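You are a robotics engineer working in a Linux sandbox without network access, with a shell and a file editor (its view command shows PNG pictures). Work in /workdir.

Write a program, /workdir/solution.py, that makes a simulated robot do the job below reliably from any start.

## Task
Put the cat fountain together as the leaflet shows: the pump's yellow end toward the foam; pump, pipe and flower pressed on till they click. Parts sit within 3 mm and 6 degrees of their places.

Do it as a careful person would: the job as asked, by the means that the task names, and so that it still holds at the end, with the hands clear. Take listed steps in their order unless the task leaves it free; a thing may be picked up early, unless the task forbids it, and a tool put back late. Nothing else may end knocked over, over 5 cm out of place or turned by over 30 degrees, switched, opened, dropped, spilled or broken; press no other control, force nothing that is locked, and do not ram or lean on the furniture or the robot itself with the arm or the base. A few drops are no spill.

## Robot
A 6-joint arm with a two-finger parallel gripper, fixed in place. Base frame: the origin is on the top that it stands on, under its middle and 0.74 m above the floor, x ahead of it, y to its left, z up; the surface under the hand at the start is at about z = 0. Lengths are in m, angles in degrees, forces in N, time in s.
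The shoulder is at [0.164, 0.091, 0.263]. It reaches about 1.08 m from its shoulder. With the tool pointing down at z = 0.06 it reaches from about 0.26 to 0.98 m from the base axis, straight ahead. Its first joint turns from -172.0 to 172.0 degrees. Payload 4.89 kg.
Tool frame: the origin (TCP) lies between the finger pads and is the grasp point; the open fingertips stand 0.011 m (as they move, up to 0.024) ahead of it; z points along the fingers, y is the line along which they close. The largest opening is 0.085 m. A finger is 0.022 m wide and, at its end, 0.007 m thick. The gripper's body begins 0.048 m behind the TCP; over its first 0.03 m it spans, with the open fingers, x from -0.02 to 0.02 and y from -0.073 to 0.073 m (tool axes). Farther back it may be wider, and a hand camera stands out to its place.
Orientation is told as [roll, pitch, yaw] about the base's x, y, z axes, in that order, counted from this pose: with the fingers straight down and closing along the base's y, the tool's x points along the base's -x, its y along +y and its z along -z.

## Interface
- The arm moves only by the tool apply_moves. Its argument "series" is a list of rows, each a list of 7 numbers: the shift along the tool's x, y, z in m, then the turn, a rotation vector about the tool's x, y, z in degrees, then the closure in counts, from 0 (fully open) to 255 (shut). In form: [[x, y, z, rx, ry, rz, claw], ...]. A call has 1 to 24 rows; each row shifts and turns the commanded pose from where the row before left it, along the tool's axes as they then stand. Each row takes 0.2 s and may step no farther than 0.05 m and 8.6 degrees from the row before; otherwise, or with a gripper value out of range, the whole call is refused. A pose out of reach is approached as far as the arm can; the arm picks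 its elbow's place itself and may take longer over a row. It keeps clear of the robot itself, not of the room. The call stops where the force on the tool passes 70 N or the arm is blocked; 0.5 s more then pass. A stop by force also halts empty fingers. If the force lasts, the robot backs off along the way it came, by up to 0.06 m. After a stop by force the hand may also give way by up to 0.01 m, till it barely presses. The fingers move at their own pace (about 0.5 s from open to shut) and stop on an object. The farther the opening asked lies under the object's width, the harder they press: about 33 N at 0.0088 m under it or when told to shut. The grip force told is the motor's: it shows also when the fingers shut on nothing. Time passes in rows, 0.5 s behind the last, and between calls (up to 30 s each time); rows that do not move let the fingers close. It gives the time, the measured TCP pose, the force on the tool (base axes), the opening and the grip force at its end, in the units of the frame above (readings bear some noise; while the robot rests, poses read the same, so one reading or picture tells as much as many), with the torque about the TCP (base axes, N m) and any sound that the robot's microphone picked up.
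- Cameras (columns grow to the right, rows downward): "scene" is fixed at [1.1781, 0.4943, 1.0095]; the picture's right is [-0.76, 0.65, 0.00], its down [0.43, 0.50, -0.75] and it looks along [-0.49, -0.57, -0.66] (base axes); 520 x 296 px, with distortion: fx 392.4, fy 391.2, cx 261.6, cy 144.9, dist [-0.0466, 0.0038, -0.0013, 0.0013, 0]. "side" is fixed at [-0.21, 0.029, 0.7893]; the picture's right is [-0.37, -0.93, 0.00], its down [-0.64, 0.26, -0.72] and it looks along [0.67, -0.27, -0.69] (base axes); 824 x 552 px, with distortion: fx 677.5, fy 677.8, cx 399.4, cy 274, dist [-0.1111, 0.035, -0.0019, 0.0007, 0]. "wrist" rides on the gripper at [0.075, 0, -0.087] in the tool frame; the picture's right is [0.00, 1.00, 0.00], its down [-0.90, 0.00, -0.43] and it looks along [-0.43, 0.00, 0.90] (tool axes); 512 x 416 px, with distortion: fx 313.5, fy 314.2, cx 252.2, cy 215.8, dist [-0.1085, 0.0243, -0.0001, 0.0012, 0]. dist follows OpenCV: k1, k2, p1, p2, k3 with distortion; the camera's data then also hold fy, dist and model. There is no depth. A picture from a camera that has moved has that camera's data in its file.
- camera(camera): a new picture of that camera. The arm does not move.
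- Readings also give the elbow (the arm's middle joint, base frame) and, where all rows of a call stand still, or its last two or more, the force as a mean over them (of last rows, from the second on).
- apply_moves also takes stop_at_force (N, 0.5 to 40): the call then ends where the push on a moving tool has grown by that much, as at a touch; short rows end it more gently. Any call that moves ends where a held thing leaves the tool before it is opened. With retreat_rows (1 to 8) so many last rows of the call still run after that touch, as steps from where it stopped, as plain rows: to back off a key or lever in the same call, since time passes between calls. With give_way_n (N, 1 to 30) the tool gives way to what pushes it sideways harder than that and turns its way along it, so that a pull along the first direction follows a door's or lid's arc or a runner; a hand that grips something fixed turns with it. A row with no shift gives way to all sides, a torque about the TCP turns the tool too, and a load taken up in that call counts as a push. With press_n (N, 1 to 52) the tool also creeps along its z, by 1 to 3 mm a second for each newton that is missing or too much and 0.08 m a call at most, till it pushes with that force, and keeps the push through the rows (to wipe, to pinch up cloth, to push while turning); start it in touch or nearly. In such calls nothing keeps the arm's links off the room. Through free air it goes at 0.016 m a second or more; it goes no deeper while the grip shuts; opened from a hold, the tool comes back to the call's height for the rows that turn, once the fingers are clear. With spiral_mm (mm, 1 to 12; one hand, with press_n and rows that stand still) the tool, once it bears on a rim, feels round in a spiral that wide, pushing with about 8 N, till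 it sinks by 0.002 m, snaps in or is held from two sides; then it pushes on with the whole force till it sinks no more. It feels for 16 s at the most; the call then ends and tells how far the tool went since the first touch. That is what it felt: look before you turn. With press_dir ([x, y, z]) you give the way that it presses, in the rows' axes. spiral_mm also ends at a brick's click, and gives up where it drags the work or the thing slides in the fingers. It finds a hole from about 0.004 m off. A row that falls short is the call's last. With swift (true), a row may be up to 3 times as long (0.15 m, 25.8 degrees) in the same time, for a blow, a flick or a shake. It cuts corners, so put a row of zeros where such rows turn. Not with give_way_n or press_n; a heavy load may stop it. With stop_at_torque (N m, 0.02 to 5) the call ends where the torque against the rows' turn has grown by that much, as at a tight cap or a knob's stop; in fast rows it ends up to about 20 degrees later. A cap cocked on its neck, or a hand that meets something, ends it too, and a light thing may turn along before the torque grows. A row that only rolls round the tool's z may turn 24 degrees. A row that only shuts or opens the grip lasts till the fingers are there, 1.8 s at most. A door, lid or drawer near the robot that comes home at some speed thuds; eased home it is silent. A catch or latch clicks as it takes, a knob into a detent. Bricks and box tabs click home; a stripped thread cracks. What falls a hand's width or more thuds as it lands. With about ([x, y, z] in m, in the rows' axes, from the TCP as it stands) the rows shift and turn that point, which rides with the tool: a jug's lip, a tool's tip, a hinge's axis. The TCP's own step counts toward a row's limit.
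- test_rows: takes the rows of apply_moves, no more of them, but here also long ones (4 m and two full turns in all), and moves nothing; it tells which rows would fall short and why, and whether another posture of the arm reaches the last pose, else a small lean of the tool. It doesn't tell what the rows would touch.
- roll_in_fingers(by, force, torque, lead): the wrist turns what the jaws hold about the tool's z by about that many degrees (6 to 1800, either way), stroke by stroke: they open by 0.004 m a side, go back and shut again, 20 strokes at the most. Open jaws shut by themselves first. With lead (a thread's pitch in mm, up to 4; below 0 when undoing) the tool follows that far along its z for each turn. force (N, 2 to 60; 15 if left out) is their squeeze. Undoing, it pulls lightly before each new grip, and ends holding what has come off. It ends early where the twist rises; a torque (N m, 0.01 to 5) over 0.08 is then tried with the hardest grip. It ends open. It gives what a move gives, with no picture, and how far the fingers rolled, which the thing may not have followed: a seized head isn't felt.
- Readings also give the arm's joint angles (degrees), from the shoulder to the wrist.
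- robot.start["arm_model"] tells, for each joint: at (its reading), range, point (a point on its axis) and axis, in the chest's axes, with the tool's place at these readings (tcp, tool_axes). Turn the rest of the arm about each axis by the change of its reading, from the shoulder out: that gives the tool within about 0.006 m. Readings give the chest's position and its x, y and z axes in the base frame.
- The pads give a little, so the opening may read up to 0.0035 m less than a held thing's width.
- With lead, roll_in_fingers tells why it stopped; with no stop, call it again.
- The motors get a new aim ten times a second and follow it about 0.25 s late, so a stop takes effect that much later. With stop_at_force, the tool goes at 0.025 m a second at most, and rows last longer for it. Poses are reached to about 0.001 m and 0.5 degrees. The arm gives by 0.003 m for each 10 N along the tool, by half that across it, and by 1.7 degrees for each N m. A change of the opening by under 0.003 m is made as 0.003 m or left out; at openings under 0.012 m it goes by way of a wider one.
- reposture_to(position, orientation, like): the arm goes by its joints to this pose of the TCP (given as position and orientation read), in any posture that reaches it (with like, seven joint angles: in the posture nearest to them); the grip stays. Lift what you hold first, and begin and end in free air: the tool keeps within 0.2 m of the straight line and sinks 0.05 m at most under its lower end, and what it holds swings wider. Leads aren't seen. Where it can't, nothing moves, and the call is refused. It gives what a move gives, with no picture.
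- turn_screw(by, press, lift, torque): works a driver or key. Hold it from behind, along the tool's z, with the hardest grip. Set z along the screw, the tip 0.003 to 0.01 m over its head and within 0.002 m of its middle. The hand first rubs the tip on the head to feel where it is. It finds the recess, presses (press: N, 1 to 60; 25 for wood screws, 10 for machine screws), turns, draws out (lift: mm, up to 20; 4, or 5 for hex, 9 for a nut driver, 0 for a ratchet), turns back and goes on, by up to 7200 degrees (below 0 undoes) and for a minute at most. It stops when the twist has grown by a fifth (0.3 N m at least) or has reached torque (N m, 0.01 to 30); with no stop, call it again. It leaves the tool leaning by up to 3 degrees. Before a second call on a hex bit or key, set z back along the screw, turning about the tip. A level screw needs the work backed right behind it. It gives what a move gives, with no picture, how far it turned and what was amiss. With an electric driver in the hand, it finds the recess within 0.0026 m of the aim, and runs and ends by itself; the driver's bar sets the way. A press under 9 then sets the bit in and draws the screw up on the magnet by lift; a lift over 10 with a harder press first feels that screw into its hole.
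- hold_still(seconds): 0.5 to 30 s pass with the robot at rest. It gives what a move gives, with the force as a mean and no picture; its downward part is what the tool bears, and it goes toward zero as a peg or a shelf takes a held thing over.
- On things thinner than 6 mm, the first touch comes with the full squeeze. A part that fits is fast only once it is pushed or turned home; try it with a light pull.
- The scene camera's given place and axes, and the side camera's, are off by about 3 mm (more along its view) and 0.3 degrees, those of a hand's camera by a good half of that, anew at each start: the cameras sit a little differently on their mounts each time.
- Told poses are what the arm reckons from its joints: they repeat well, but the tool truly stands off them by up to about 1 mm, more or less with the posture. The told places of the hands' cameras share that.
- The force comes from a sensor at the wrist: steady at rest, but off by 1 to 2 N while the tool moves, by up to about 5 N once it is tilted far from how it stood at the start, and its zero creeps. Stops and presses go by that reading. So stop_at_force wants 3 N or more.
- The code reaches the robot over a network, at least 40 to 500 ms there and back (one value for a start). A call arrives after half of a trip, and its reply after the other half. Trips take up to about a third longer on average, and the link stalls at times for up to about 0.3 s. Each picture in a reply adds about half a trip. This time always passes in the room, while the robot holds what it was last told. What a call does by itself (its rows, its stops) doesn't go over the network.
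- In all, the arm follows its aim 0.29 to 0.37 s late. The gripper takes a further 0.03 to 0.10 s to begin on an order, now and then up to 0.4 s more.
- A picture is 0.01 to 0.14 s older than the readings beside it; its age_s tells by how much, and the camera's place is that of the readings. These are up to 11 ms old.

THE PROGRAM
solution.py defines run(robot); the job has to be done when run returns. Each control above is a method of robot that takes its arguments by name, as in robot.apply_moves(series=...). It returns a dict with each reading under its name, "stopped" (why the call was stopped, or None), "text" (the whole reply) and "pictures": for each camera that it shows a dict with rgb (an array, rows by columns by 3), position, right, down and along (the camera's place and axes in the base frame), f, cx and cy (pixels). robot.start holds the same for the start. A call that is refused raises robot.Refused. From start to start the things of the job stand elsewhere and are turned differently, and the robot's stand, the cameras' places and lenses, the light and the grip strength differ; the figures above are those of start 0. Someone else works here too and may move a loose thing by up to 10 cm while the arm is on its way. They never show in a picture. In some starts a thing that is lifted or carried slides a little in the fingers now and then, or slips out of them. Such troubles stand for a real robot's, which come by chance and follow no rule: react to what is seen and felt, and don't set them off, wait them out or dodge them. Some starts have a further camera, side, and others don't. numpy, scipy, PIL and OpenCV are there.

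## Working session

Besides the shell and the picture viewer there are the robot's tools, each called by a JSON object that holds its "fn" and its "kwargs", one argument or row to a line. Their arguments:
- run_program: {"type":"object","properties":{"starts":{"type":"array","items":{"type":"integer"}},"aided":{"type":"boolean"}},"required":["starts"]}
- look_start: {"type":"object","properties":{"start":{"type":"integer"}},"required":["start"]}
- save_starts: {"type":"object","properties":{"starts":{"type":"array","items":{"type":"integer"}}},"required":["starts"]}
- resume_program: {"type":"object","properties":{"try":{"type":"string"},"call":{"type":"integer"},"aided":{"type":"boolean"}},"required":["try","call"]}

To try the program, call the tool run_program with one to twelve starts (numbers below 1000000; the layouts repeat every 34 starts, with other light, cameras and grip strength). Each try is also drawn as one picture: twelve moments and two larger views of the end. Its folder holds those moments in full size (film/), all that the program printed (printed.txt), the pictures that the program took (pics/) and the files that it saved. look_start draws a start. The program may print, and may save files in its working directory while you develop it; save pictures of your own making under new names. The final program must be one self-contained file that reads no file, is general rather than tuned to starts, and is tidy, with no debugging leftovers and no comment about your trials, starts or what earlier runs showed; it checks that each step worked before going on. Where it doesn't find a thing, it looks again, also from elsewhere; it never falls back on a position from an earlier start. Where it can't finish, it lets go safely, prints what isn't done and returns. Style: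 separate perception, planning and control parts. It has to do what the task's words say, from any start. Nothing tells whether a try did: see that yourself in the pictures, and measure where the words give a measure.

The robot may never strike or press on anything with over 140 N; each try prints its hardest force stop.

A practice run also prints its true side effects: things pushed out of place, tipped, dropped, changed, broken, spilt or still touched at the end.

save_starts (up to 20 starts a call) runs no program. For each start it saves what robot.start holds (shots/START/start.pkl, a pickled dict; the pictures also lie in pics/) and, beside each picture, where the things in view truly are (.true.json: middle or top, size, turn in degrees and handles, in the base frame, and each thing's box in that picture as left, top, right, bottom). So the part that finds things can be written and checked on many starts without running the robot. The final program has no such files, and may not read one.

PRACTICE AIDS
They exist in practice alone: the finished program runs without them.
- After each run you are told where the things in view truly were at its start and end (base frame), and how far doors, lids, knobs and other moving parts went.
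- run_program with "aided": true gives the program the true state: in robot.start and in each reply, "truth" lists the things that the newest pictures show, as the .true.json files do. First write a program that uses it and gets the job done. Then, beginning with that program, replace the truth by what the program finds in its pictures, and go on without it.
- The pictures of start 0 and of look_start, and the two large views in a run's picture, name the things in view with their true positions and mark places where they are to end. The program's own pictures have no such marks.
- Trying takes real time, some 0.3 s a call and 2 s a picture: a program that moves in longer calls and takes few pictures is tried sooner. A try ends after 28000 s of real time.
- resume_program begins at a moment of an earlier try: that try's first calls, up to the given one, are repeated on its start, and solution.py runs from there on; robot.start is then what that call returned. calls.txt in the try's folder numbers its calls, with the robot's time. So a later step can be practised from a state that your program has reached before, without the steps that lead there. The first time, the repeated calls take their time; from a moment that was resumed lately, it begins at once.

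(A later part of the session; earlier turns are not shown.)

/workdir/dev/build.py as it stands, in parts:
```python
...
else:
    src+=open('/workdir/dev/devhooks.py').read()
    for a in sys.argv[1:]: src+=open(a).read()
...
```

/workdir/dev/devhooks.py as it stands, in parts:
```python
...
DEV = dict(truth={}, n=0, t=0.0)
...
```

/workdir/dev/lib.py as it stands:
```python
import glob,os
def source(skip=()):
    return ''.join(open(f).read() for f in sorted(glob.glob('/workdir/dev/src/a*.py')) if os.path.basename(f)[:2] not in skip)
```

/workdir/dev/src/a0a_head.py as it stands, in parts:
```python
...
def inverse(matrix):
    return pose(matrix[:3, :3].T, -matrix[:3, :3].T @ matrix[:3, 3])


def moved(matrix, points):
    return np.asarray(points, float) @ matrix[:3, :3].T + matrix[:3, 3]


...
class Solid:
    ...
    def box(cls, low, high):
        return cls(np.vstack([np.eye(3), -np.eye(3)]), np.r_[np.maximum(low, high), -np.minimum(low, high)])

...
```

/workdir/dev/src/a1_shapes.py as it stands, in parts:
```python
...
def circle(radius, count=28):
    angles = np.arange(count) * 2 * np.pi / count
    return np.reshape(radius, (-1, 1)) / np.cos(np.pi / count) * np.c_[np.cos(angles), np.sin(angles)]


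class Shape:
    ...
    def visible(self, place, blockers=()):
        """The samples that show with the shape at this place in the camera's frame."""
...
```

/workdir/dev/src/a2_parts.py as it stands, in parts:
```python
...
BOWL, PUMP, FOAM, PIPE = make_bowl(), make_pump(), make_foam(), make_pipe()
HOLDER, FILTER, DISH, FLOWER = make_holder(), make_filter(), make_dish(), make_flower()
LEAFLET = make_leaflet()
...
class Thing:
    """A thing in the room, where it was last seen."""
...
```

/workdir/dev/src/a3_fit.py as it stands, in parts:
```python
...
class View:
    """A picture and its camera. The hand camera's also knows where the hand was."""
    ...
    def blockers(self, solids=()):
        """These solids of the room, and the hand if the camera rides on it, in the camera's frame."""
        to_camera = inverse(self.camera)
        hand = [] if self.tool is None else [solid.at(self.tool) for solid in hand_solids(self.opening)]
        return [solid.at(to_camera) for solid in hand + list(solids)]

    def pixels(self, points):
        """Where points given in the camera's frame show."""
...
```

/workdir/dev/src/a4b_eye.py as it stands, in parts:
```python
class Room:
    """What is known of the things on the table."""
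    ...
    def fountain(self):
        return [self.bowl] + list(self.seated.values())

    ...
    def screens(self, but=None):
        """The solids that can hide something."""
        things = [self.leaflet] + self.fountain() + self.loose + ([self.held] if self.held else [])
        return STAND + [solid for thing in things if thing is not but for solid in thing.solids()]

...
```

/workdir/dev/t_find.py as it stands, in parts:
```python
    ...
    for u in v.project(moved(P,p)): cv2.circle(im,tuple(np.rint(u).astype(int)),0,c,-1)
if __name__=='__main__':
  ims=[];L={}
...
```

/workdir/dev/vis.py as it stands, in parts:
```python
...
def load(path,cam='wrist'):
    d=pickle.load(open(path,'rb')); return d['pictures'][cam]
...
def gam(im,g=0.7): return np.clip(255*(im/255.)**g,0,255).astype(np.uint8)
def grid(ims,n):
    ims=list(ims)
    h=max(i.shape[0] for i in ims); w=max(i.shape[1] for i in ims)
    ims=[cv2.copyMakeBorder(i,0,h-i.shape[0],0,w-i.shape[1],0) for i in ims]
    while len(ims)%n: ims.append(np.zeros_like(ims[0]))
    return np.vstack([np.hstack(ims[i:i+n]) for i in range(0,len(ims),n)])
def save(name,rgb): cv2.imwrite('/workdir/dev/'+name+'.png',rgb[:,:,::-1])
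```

```bash
cd /workdir/dev; cat > vw.py <<'E'
import lib,sys,glob,pickle; exec(lib.source()); exec(open('/workdir/dev/devhooks.py').read())
from vis import gam,grid,save
K={k.name:k for k in (BOWL,PUMP,FOAM,PIPE,HOLDER,FILTER,DISH,FLOWER,LEAFLET)}
def loadv(run,n):
    d=pickle.load(open(glob.glob(f'/workdir/runs/{run}*/v{n:03d}.pkl')[0],'rb'))
    v=View(dict(d['picture'],rgb=cv2.imdecode(d['png'],1)),d['tool'],d['opening']); v.camera=v.told@d['mount']
    r=Room(Thing(BOWL,d['bowl']),Thing(LEAFLET,d['leaflet'])); r.loose=[Thing(K[k],p) for k,p in d['loose']]; r.seated={n:Thing(K[k],p) for n,k,p in d['seated']}
    r.held=d['held'] and Thing(K[d['held'][0]],d['held'][1]); DEV['truth']=d['truth']
    return v,r,d
def overlay(v,r,things,f=1.5,box=None,g=0.7):
    im=cv2.resize(gam(v.rgb,g),None,fx=f,fy=f,interpolation=cv2.INTER_CUBIC)
    for t in things:
        place=inverse(v.camera)@t.pose; i,p=t.kind.shape.visible(place,v.blockers(r.screens(t)))
        for u in v.pixels(moved(place,p)):
            if np.abs(u).max()<2000: cv2.circle(im,tuple(np.rint(((u+0.5)*f-0.5)*8).astype(int)),7,(255,0,0) if t is not r.held else (255,0,255),-1,cv2.LINE_AA,3)
    if box: im=im[int(box[1]*f):int(box[3]*f),int(box[0]*f):int(box[2]*f)]
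    return np.ascontiguousarray(im)
if __name__=='__main__':
    ims=[]; f=float(sys.argv[2])
    for n in map(int,sys.argv[3:]):
        v,r,d=loadv(sys.argv[1],n); im=overlay(v,r,r.fountain()+r.loose+([r.held] if r.held else []),f)
        cv2.putText(im,f"{n} {d['label']}",(5,18),0,.6,(255,255,0),2); ims.append(im)
    save('a',grid(ims,max(1,int(1600/(512*f)))))
E
grep '\] view' ../runs/008*/printed.txt | cut -d' ' -f3- | tr '\n' ','; python3 vw.py 008 1.5 9 11 16 18
```

```text
1 look,2 look,3 look,4 look,5 look,6 look,7 confirm pump,8 confirm pump,9 lifted,10 hover pump,11 hover pump,12 seated,13 check pump,14 confirm foam,15 confirm foam,16 lifted,17 hover foam,18 hover foam,19 stuck,20 seated,21 check foam,22 confirm pipe,23 confirm pipe,24 lifted,25 hover pipe,26 hover pipe,27 stuck,28 seated,29 check pipe,30 confirm holder,31 confirm holder,32 lifted,33 hover holder,34 hover holder,35 seated,36 check holder,37 confirm filter,38 confirm filter,39 lifted,40 hover filter,41 hover filter,42 seated,43 check filter,44 confirm filter,45 confirm filter,46 lifted,47 hover filter,48 hover filter,49 stuck,50 seated,51 check filter,52 confirm dish,53 confirm dish,54 lifted,55 hover dish,56 hover dish,57 seated,58 check dish,59 confirm flower,60 confirm flower,61 lifted,62 hover flower,63 hover flower,64 stuck,65 seated,66 check flower,
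```

View /workdir/dev/a.png

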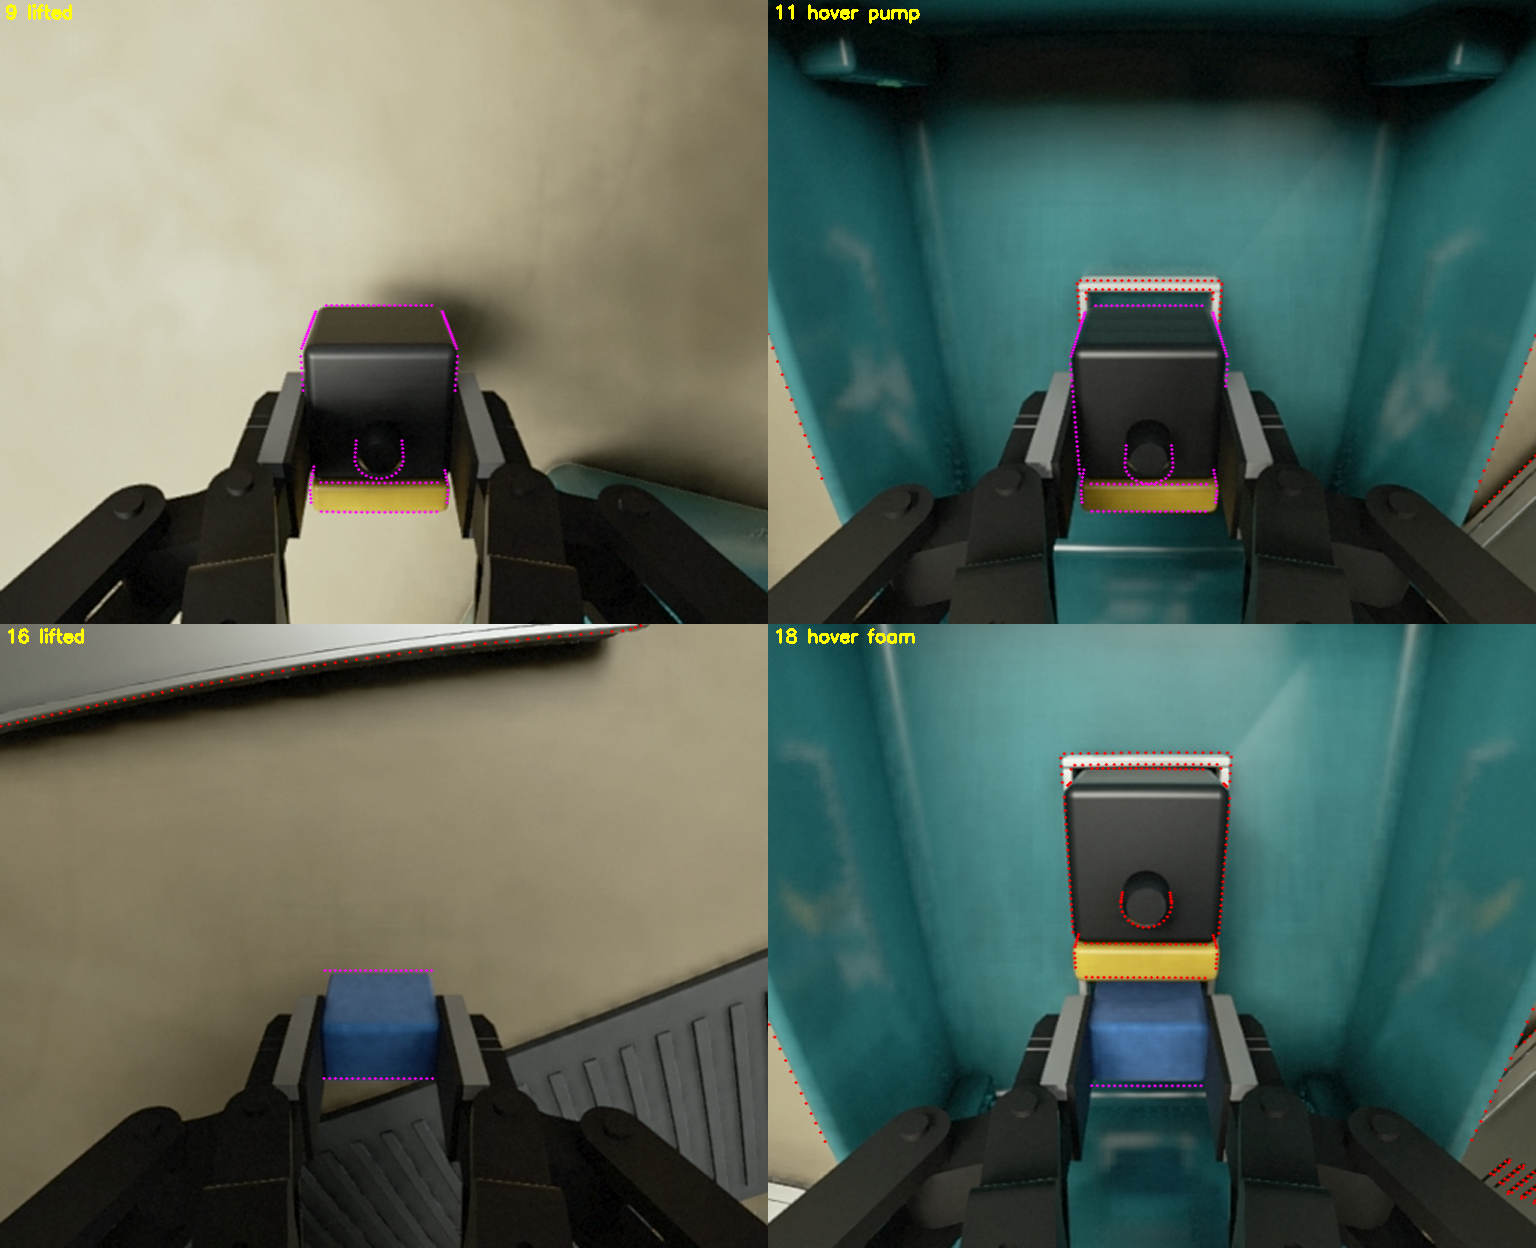

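```bash
cd /workdir/dev; wc -l src/*; cat src/a0a_head.py src/a0b_hand.py src/a1_shapes.py
```

```text
  131 src/a0a_head.py
   38 src/a0b_hand.py
  114 src/a1_shapes.py
  170 src/a2_parts.py
  161 src/a3_fit.py
  116 src/a4a_find.py
   91 src/a4b_eye.py
  167 src/a5_plan.py
  123 src/a6_tasks.py
   82 src/a7_arm.py
  242 src/a8_job.py
 1435 total
"""Puts the cat fountain together in the order of its leaflet.

Pump, foam, riser pipe, filter holder, two carbon filters, dish and flower go into
the bowl one after the other. Each part is found by fitting its edge model to the
hand camera's pictures, is measured again in the fingers, is fed in under force
control, and is checked in its place before the next one is fetched.

Sections: geometry, part models, perception, planning, control.
Lengths are in metres, angles in degrees, and poses are 4 x 4 matrices.
"""
import itertools
from collections import namedtuple
from dataclasses import dataclass, field
from functools import cached_property

import cv2
import numpy as np
from scipy import ndimage, spatial
from scipy.sparse import csgraph
from scipy.spatial.transform import Rotation

# ======================================================================================
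# Geometry
# ======================================================================================

X, Y, Z = np.eye(3)


def pose(rotation=None, position=(0.0, 0.0, 0.0)):
    matrix = np.eye(4)
    if rotation is not None:
        matrix[:3, :3] = rotation
    matrix[:3, 3] = position
    return matrix


def shift(x=0.0, y=0.0, z=0.0):
    return pose(position=(x, y, z))


def turn(axis, degrees):
    return pose(cv2.Rodrigues(np.radians(degrees) * np.asarray(axis, float))[0])


def nudge(step):
    """Pose from a shift (three lengths) and a rotation vector (three angles)."""
    return pose(cv2.Rodrigues(np.radians(np.asarray(step[3:6], float)))[0], step[:3])


def flat_pose(x, y, yaw, z=0.0):
    return shift(x, y, z) @ turn(Z, yaw)


def inverse(matrix):
    return pose(matrix[:3, :3].T, -matrix[:3, :3].T @ matrix[:3, 3])


def moved(matrix, points):
    return np.asarray(points, float) @ matrix[:3, :3].T + matrix[:3, 3]


def unit(vectors):
    return vectors / np.maximum(np.linalg.norm(vectors, axis=-1, keepdims=True), 1e-12)


def wrap(angle, period=360.0):
    return (angle + period / 2) % period - period / 2


def heading(vector):
    return np.degrees(np.arctan2(vector[1], vector[0]))


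def angle_between(a, b):
    return np.degrees(np.arccos(np.clip(unit(a) @ unit(b), -1.0, 1.0)))


def rotation_vector(matrix):
    return np.degrees(Rotation.from_matrix(matrix[:3, :3]).as_rotvec())


def distance(a, b):
    return float(np.linalg.norm(a[:3, 3] - b[:3, 3]))


def raised(matrix, height):
    return shift(z=height) @ matrix


def between(a, b, share):
    step = inverse(a) @ b
    return a @ nudge(share * np.r_[step[:3, 3], rotation_vector(step)])


def turn_between(a, b):
    return float(np.linalg.norm(rotation_vector(inverse(a) @ b)))


class Solid:
    """A convex body: the points p with normals @ p <= offsets."""

    def __init__(self, normals, offsets):
        self.normals, self.offsets = normals, offsets

    @classmethod
    def box(cls, low, high):
        return cls(np.vstack([np.eye(3), -np.eye(3)]), np.r_[np.maximum(low, high), -np.minimum(low, high)])

    @classmethod
    def drum(cls, radius, bottom, top, sides=16):
        angles = np.arange(sides) * 2 * np.pi / sides
        normals = np.vstack([np.c_[np.cos(angles), np.sin(angles), 0 * angles], Z, -Z])
        return cls(normals, np.r_[np.full(sides, radius), top, -bottom])

    def at(self, matrix, grown=0.0):
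        normals = self.normals @ matrix[:3, :3].T
        return Solid(normals, self.offsets + normals @ matrix[:3, 3] + grown)

    def gaps(self, points):
        """How far each point lies outside (never more than its true distance)."""
        return (points @ self.normals.T - self.offsets).max(axis=-1)

    def hides(self, points):
        """Whether the body lies between the origin and each point."""
        rate = points @ self.normals.T
        share = self.offsets / np.where(np.abs(rate) < 1e-12, 1e-12, rate)
        enters = np.where(rate < 0, share, 0.0).max(axis=1)
        leaves = np.where(rate >= 0, share, 1.0).min(axis=1)
        return np.maximum(enters, 0.0) < np.minimum(leaves, 1.0)


# ======================================================================================
# Hand model
# ======================================================================================

WIDEST = 0.0853
PAD = 0.011
POINTING_DOWN = pose(np.diag([-1.0, 1.0, -1.0]))
CAMERA_MOUNT = shift(0.075, 0.0, -0.0878) @ turn(Y, -25.5) @ turn(Z, 90)


def tip_reach(opening):
    """How far the fingertips stand ahead of the tool's origin; they swing on an arc."""
    return np.sqrt(0.0571 ** 2 - (0.0376 - (0.085 - opening) / 2) ** 2) - 0.032


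def hand_balls(opening):
    """The hand as rows of x, y, z and radius in the tool's frame."""
    inner, tip = opening / 2, tip_reach(opening)
    outline = np.array([(0.02, 0.007, -0.06), (PAD, inner, tip - 0.0375), (PAD, inner, tip), (PAD, inner + 0.007, tip),
                        (0.0135, inner + 0.013, tip - 0.02), (0.0135, inner + 0.018, tip - 0.0375),
                        (0.0195, inner + 0.032, tip - 0.051), (0.02, 0.07, -0.075)])
    rail = np.vstack([np.linspace(a, b, 2 + int(np.linalg.norm(b - a) / 0.008)) for a, b in zip(outline, outline[1:])])
    fingers = np.vstack([rail * (x, y, 1) for x in (-1, 0, 1) for y in (-1, 1)])
    palm = [(0, 0, -0.068, 0.02), (0, 0, -0.1, 0.041), (0, 0, -0.13, 0.041), (0, 0, -0.16, 0.041)]
    camera = [(0.079, 0, -0.097, 0.03), (0.05, 0, -0.125, 0.025)]
    return np.vstack([np.c_[fingers, np.zeros(len(fingers))], palm, camera])


def hand_solids(opening):
    """What the hand hides from its own camera, in the tool's frame."""
    inner, tip = opening / 2, tip_reach(opening)
    solids = [Solid.box((-0.04, -0.04, -0.2), (0.021, 0.04, -0.047))]
    for side in (-1, 1):
        solids.append(Solid.box((-0.0125, side * (inner - 0.0003), tip - 0.04), (0.0125, side * (inner + 0.014), tip + 0.001)))
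        solids.append(Solid.box((-0.02, side * (inner - 0.002), -0.08), (0.02, side * (inner + 0.033), tip - 0.036)))
    return solids


# ======================================================================================
# Part models
# ======================================================================================

DARKER, EITHER, LIGHTER = -1.0, 0.0, 1.0
TEAL, BLUE, YELLOW, GREEN, DARK, PALE, BARE = range(7)


def rounded_rectangle(x0, x1, y0, y1, radius=0.0):
    """Corner points, anticlockwise."""
    corners = ((x1, y1, -1, -1), (x0, y1, 1, -1), (x0, y0, 1, 1), (x1, y0, -1, 1))
    points = []
    for quarter, (x, y, sx, sy) in enumerate(corners):
        for angle in np.radians(90 * quarter + np.linspace(0, 90, 4 if radius else 1)):
            points.append((x + radius * (sx + np.cos(angle)), y + radius * (sy + np.sin(angle))))
    return np.array(points)


def circle(radius, count=28):
    angles = np.arange(count) * 2 * np.pi / count
    return np.reshape(radius, (-1, 1)) / np.cos(np.pi / count) * np.c_[np.cos(angles), np.sin(angles)]


class Shape:
    """The edges and colours that a thing shows in a picture, and the solids that it fills.

    An edge sample is directed and has the thing on its left. It shows while its left
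    face is turned to the camera and its right face away (a zero normal sets no
    condition). A rounded edge shows one radius farther to the right.
    """

    def __init__(self, spacing=0.002):
        self.spacing = spacing
        self.samples = np.zeros((0, 15))
        self.solids = []
        self.spots = {}

    def edge(self, start, end, left=(0, 0, 0), right=(0, 0, 0), radius=0.0, tone=EITHER, weight=1.0):
        if not weight:
            return
        start, end = np.asarray(start, float), np.asarray(end, float)
        length = np.linalg.norm(end - start)
        count = max(1, round(length / self.spacing))
        points = start + np.outer((np.arange(count) + 0.5) / count, end - start)
        weight *= min(1.0, length / self.spacing)
        common = np.r_[unit(end - start), left, right, radius, tone, weight]
        self.samples = np.vstack([self.samples, np.c_[points, np.tile(common, (count, 1))]])

    def mark(self, outline, z, **look):
        """An outline on a face that looks up."""
        for a, b in zip(outline, np.roll(outline, -1, axis=0)):
            self.edge((*a, z), (*b, z), left=Z, **look)

    def prism(self, outline, bottom, top, foot=0.5, **look):
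        """The silhouette of an upright prism; foot weighs its lower edge, often in shadow."""
        sides = unit(np.roll(outline, -1, axis=0) - outline)
        normals = np.c_[sides[:, 1], -sides[:, 0], np.zeros(len(sides))]
        low = dict(look, weight=foot * look.get("weight", 1.0))
        for a, b, normal, before in zip(outline, np.roll(outline, -1, axis=0), normals,
                                        np.roll(normals, 1, axis=0)):
            self.edge((*a, top), (*b, top), Z, normal, **look)
            self.edge((*b, top), (*a, top), normal, Z, **look)
            self.edge((*a, bottom), (*b, bottom), normal, -Z, **low)
            self.edge((*b, bottom), (*a, bottom), -Z, normal, **low)
            if top - bottom > 0.004:
                self.edge((*a, bottom), (*a, top), before, normal, **look)
                self.edge((*a, top), (*a, bottom), normal, before, **look)

    def block(self, low, high, radius, **look):
        """A box with rounded edges."""
        (x0, y0, z0), (x1, y1, z1) = np.add(low, radius), np.subtract(high, radius)
        self.prism(rounded_rectangle(x0, x1, y0, y1), z0, z1, radius=radius, **look)
        self.solids.append(Solid.box(low, high))

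    def cylinder(self, radius, bottom, top, ends=(1.0, 1.0), **look):
        """A cylinder about z; ends weighs its lower and upper rims."""
        self.edge((0, 0, bottom), (0, 0, top), radius=radius, **look)
        self.edge((0, 0, top), (0, 0, bottom), radius=radius, **look)
        rim = circle(radius)
        for a, b in zip(rim, np.roll(rim, -1, axis=0)):
            normal = unit(np.r_[a + b, 0.0])
            for z, end, weight in ((bottom, -Z, ends[0]), (top, Z, ends[1])):
                rim_look = dict(look, weight=weight * look.get("weight", 1.0))
                first, second = ((*a, z), (*b, z)) if end[2] > 0 else ((*b, z), (*a, z))
                self.edge(first, second, end, normal, **rim_look)
                self.edge(second, first, normal, end, **rim_look)
        self.solids.append(Solid.drum(radius, bottom, top))

    def slots(self, middle, half_length, half_width, count, z):
        """Two rows of dark slots, a centimetre apart, on both sides of the middle."""
        for x, y in itertools.product((-middle, middle), (np.arange(count) - count // 2) * 0.01):
            self.mark(rounded_rectangle(x - half_length, x + half_length, y - half_width, y + half_width),
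                      z, tone=DARKER, weight=0.6)

    def paint(self, colour, xs, ys, zs):
        points = np.array(list(itertools.product(xs, ys, zs)))
        self.spots[colour] = np.vstack([self.spots.get(colour, points[:0]), points])

    def visible(self, place, blockers=()):
        """The samples that show with the shape at this place in the camera's frame."""
        samples = self.samples
        towards = unit(inverse(place)[:3, 3] - samples[:, :3])
        left, right = samples[:, 6:9], samples[:, 9:12]
        shows = (((left * towards).sum(axis=1) > 0) | ~left.any(axis=1)) & ((right * towards).sum(axis=1) <= 0)
        outward = np.cross(samples[:, 3:6], towards)
        shows &= np.linalg.norm(outward, axis=1) > 0.2
        points = samples[:, :3] + samples[:, 12:13] * unit(outward)
        seen = moved(place, points)
        shows &= seen[:, 2] > 0.02
        for solid in [own.at(place, -0.0015) for own in self.solids] + list(blockers):
            shows[shows] = ~solid.hides(seen[shows])
        return np.flatnonzero(shows), points[shows]
```

```bash
cd /workdir/dev; cat src/a2_parts.py
```

```text
# A way to hold a part: the tool's pose in the part's frame, the part's width there,
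# and how much less it is liked than the best way.
Hold = namedtuple("Hold", "tool width cost")


def pinches(x, y, lowest, width, yaws, cost=0.0, rest=np.eye(4), leans=range(-45, 46, 5)):
    """Holds on a part in a rest pose, with the pads no lower than the given height.

    The jaws close along y turned by each yaw, and the hand leans about that line.
    """
    holds = []
    for yaw, lean in itertools.product(yaws, leans):
        height = lowest + PAD * (abs(np.cos(np.radians(lean))) + abs(np.sin(np.radians(lean))))
        tool = flat_pose(x, y, yaw, height) @ turn(Y, lean) @ POINTING_DOWN @ shift(z=PAD - tip_reach(width))
        holds.append(Hold(inverse(rest) @ tool, width, cost))
    return holds


@dataclass(eq=False)
class Kind:
    """A kind of part. Its frame lies in the middle of its underside."""
    name: str
    shape: Shape
    period: float                                # the turn about z after which it is the same
    holds: list = field(default_factory=list)
    rests: list = field(default_factory=lambda: [np.eye(4)])
    entry: float = 0.0                           # height over its seat at which it can first touch
    fair_cost: float = 1.3                       # a dearer hold is worth a stopover
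    clicks: bool = False
    soft: bool = False


def make_bowl():
    shape = Shape(0.003)
    shape.prism(rounded_rectangle(-0.098, 0.098, -0.073, 0.073, 0.009), 0.067, 0.068, foot=0.0, radius=0.002)
    shape.spacing = 0.002
    shape.mark(rounded_rectangle(-0.0278, 0.052, -0.0215, 0.0215), 0.014)
    shape.mark(rounded_rectangle(-0.025, 0.025, -0.019, 0.019), 0.014)
    shape.mark(rounded_rectangle(0.0297, 0.0493, -0.019, 0.019), 0.014)
    shape.solids.append(Solid.box((-0.1, -0.075, 0.0), (0.1, 0.075, 0.004)))
    for side in (-1, 1):
        shape.solids.append(Solid.box((-0.1, side * 0.071, 0.0), (0.1, side * 0.075, 0.07)))
        shape.solids.append(Solid.box((side * 0.096, -0.075, 0.0), (side * 0.1, 0.075, 0.07)))
        shape.solids.append(Solid.box((-0.028, side * 0.019, 0.0), (0.052, side * 0.0215, 0.014)))
    shape.paint(TEAL, (-0.07, -0.04, 0.07), (-0.04, 0.04), [0.004])
    shape.paint(TEAL, (-0.07, 0.0, 0.07), (-0.073, 0.073), [0.068])
    return Kind("bowl", shape, 360)


def make_pump():
    shape = Shape(0.0015)
    shape.block((-0.024, -0.018, 0.0), (0.0145, 0.018, 0.032), 0.0023, tone=DARKER)
    shape.block((0.0145, -0.018, 0.0), (0.024, 0.018, 0.032), 0.002)
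    shape.cylinder(0.0055, 0.032, 0.04, ends=(0, 1), weight=0.4)
    shape.paint(DARK, (-0.018, -0.006, 0.008), (-0.012, 0.012), [0.032])
    shape.paint(YELLOW, [0.0195], (-0.011, 0.0, 0.011), [0.032])
    holds = pinches(0, 0, 0.013, 0.036, (0, 180)) + pinches(0, 0, 0.013, 0.048, (90, 270), cost=0.3)
    return Kind("pump", shape, 360, holds, entry=0.01, clicks=True)


def make_foam():
    shape = Shape(0.0015)
    shape.block((-0.009, -0.018, 0.0), (0.009, 0.018, 0.028), 0.0018)
    shape.paint(BLUE, (-0.005, 0.005), (-0.013, 0.0, 0.013), [0.028])
    holds = pinches(0, 0, 0.013, 0.036, (0, 180)) + pinches(0, 0, 0.013, 0.018, (90, 270), cost=0.3)
    return Kind("foam", shape, 180, holds, entry=0.01, soft=True)


def make_pipe():
    shape = Shape(0.0015)
    shape.cylinder(0.012, 0.0, 0.009)
    shape.cylinder(0.009, 0.009, 0.066, ends=(0, 1))
    shape.cylinder(0.005, 0.066, 0.0745, ends=(0, 1))
    shape.paint(PALE, [-0.005], (-0.004, 0.004), (0.005, 0.02, 0.035, 0.05, 0.06))
    lying = shift(z=0.0106) @ turn(Y, 92.6) @ shift(z=-0.0375)
    across = pinches(0.012, 0, 0.0025, 0.018, (0, 180), rest=lying, leans=range(-60, 61, 5))
    rolled = pinches(0.012, 0, 0.006, 0.018, (0, 180), rest=lying)
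    holds = (across + pinches(0, 0, 0.04, 0.018, range(0, 360, 30), leans=range(-45, 46, 15))
             + [Hold(turn(Z, roll) @ hold.tool, hold.width, 1.0) for hold in rolled for roll in (-14, -7, 7, 14)])
    return Kind("pipe", shape, 15, holds, [lying, np.eye(4)], entry=0.008, fair_cost=3.6, clicks=True)


def make_holder():
    shape = Shape(0.003)
    shape.prism(rounded_rectangle(-0.094, 0.094, -0.069, 0.069, 0.006), 0.0, 0.004, tone=LIGHTER)
    shape.solids.append(Solid.box((-0.094, -0.069, 0.0), (0.094, 0.069, 0.004)))
    shape.slots(0.055, 0.014, 0.0014, 9, 0.004)
    shape.mark(circle(0.0098), 0.03, tone=DARKER)
    shape.cylinder(0.0158, 0.004, 0.03, ends=(0, 1), weight=0.3)
    shape.paint(PALE, (-0.085, -0.025, 0.025, 0.085), (-0.06, 0.06), [0.004])
    holds = pinches(0, 0, 0.0125, 0.032, (90, 270)) + pinches(0, 0, 0.0125, 0.032, range(0, 360, 15), cost=1.0)
    return Kind("holder", shape, 180, holds, entry=0.062)


def make_filter():
    shape = Shape(0.003)
    shape.prism(rounded_rectangle(-0.02, 0.02, -0.049, 0.049, 0.003), 0.001, 0.015, radius=0.001)
    shape.solids.append(Solid.box((-0.021, -0.05, 0.0), (0.021, 0.05, 0.016)))
    shape.mark(rounded_rectangle(-0.017, 0.017, -0.046, 0.046), 0.016, tone=DARKER)
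    shape.paint(DARK, (-0.01, 0.01), (-0.036, 0.0, 0.036), [0.016])
    shape.paint(GREEN, (-0.019, 0.019), (-0.04, -0.015, 0.015, 0.04), [0.016])
    holds = [hold for y in (-0.03, 0.0, 0.03) for hold in pinches(0, y, 0.0065, 0.042, (90, 270))]
    return Kind("filter", shape, 180, holds, entry=0.018)


def make_dish():
    shape = Shape(0.003)
    shape.prism(rounded_rectangle(-0.0986, 0.0986, -0.0736, 0.0736), 0.005, 0.0165, weight=0.5)
    shape.solids.append(Solid.box((-0.1, -0.075, 0.003), (0.1, 0.075, 0.0095)))
    shape.slots(0.069, 0.009, 0.0012, 7, 0.0095)
    shape.mark(circle(0.017), 0.034, tone=DARKER)
    shape.cylinder(0.022, 0.0095, 0.034, ends=(0, 1), weight=0.3)
    shape.paint(PALE, (-0.08, -0.04, 0.04, 0.08), (-0.05, 0.05), [0.0095])
    holds = pinches(0, 0, 0.014, 0.044, (90, 270)) + pinches(0, 0, 0.014, 0.044, range(0, 360, 15), cost=1.0)
    return Kind("dish", shape, 180, holds, entry=0.048)


def make_flower():
    shape = Shape(0.0015)
    waves = 6 * np.arange(60) * 2 * np.pi / 60
    petals = circle(0.0234 - 0.0025 * np.cos(waves) + 0.0002 * np.cos(2 * waves), 60)
    shape.prism(petals, 0.0118, 0.0175, foot=1.0, radius=0.0018, tone=LIGHTER)
    shape.solids += [Solid.drum(0.0225, 0.01, 0.0193), Solid.drum(0.01, 0.0, 0.01)]
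    shape.cylinder(0.0108, 0.021, 0.027, tone=DARKER)
    shape.paint(YELLOW, (-0.004, 0.004), (-0.004, 0.004), [0.027])
    shape.paint(PALE, (-0.016, 0.016), (-0.009, 0.009), [0.0193])
    shape.paint(PALE, [0.0], (-0.019, 0.019), [0.0193])
    return Kind("flower", shape, 60, pinches(0, 0, 0.007, 0.0475, range(30, 360, 60)), entry=0.009, clicks=True)


def make_leaflet():
    """The leaflet leans on its own stand, just in front of a wall."""
    shape = Shape(0.008)
    corners = [(-0.21, -0.095, 0.0), (0.21, -0.095, 0.0), (0.21, 0.055, 0.265), (-0.21, 0.055, 0.265)]
    face = unit(np.array([0.0, -0.265, 0.15]))
    for a, b in zip(corners, np.roll(corners, -1, axis=0)):
        shape.edge(a, b, left=face, tone=LIGHTER)
    body = Solid.box((-0.21, -0.095, 0.0), (0.21, 0.1, 0.265))
    shape.solids.append(Solid(np.vstack([body.normals, face]), np.r_[body.offsets, face @ corners[0]]))
    return Kind("leaflet", shape, 360)


BOWL, PUMP, FOAM, PIPE = make_bowl(), make_pump(), make_foam(), make_pipe()
HOLDER, FILTER, DISH, FLOWER = make_holder(), make_filter(), make_dish(), make_flower()
LEAFLET = make_leaflet()

# The leaflet's steps: each part with its seat in the bowl's frame.
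Step = namedtuple("Step", "name kind seat")
STEPS = (
    Step("pump", PUMP, shift(0.0, 0.0, 0.004)),
    Step("foam", FOAM, shift(0.0395, 0.0, 0.004)),
    Step("pipe", PIPE, shift(0.0, 0.0, 0.036)),
    Step("filter holder", HOLDER, shift(0.0, 0.0, 0.046)),
    Step("first filter", FILTER, shift(0.055, 0.0, 0.05)),
    Step("second filter", FILTER, shift(-0.055, 0.0, 0.05)),
    Step("dish", DISH, shift(0.0, 0.0, 0.064)),
    Step("flower", FLOWER, shift(0.0, 0.0, 0.102)),
)


@dataclass(eq=False)
class Thing:
    """A thing in the room, where it was last seen."""
    kind: Kind
    pose: np.ndarray

    def solids(self):
        return [solid.at(self.pose) for solid in self.kind.shape.solids]
```

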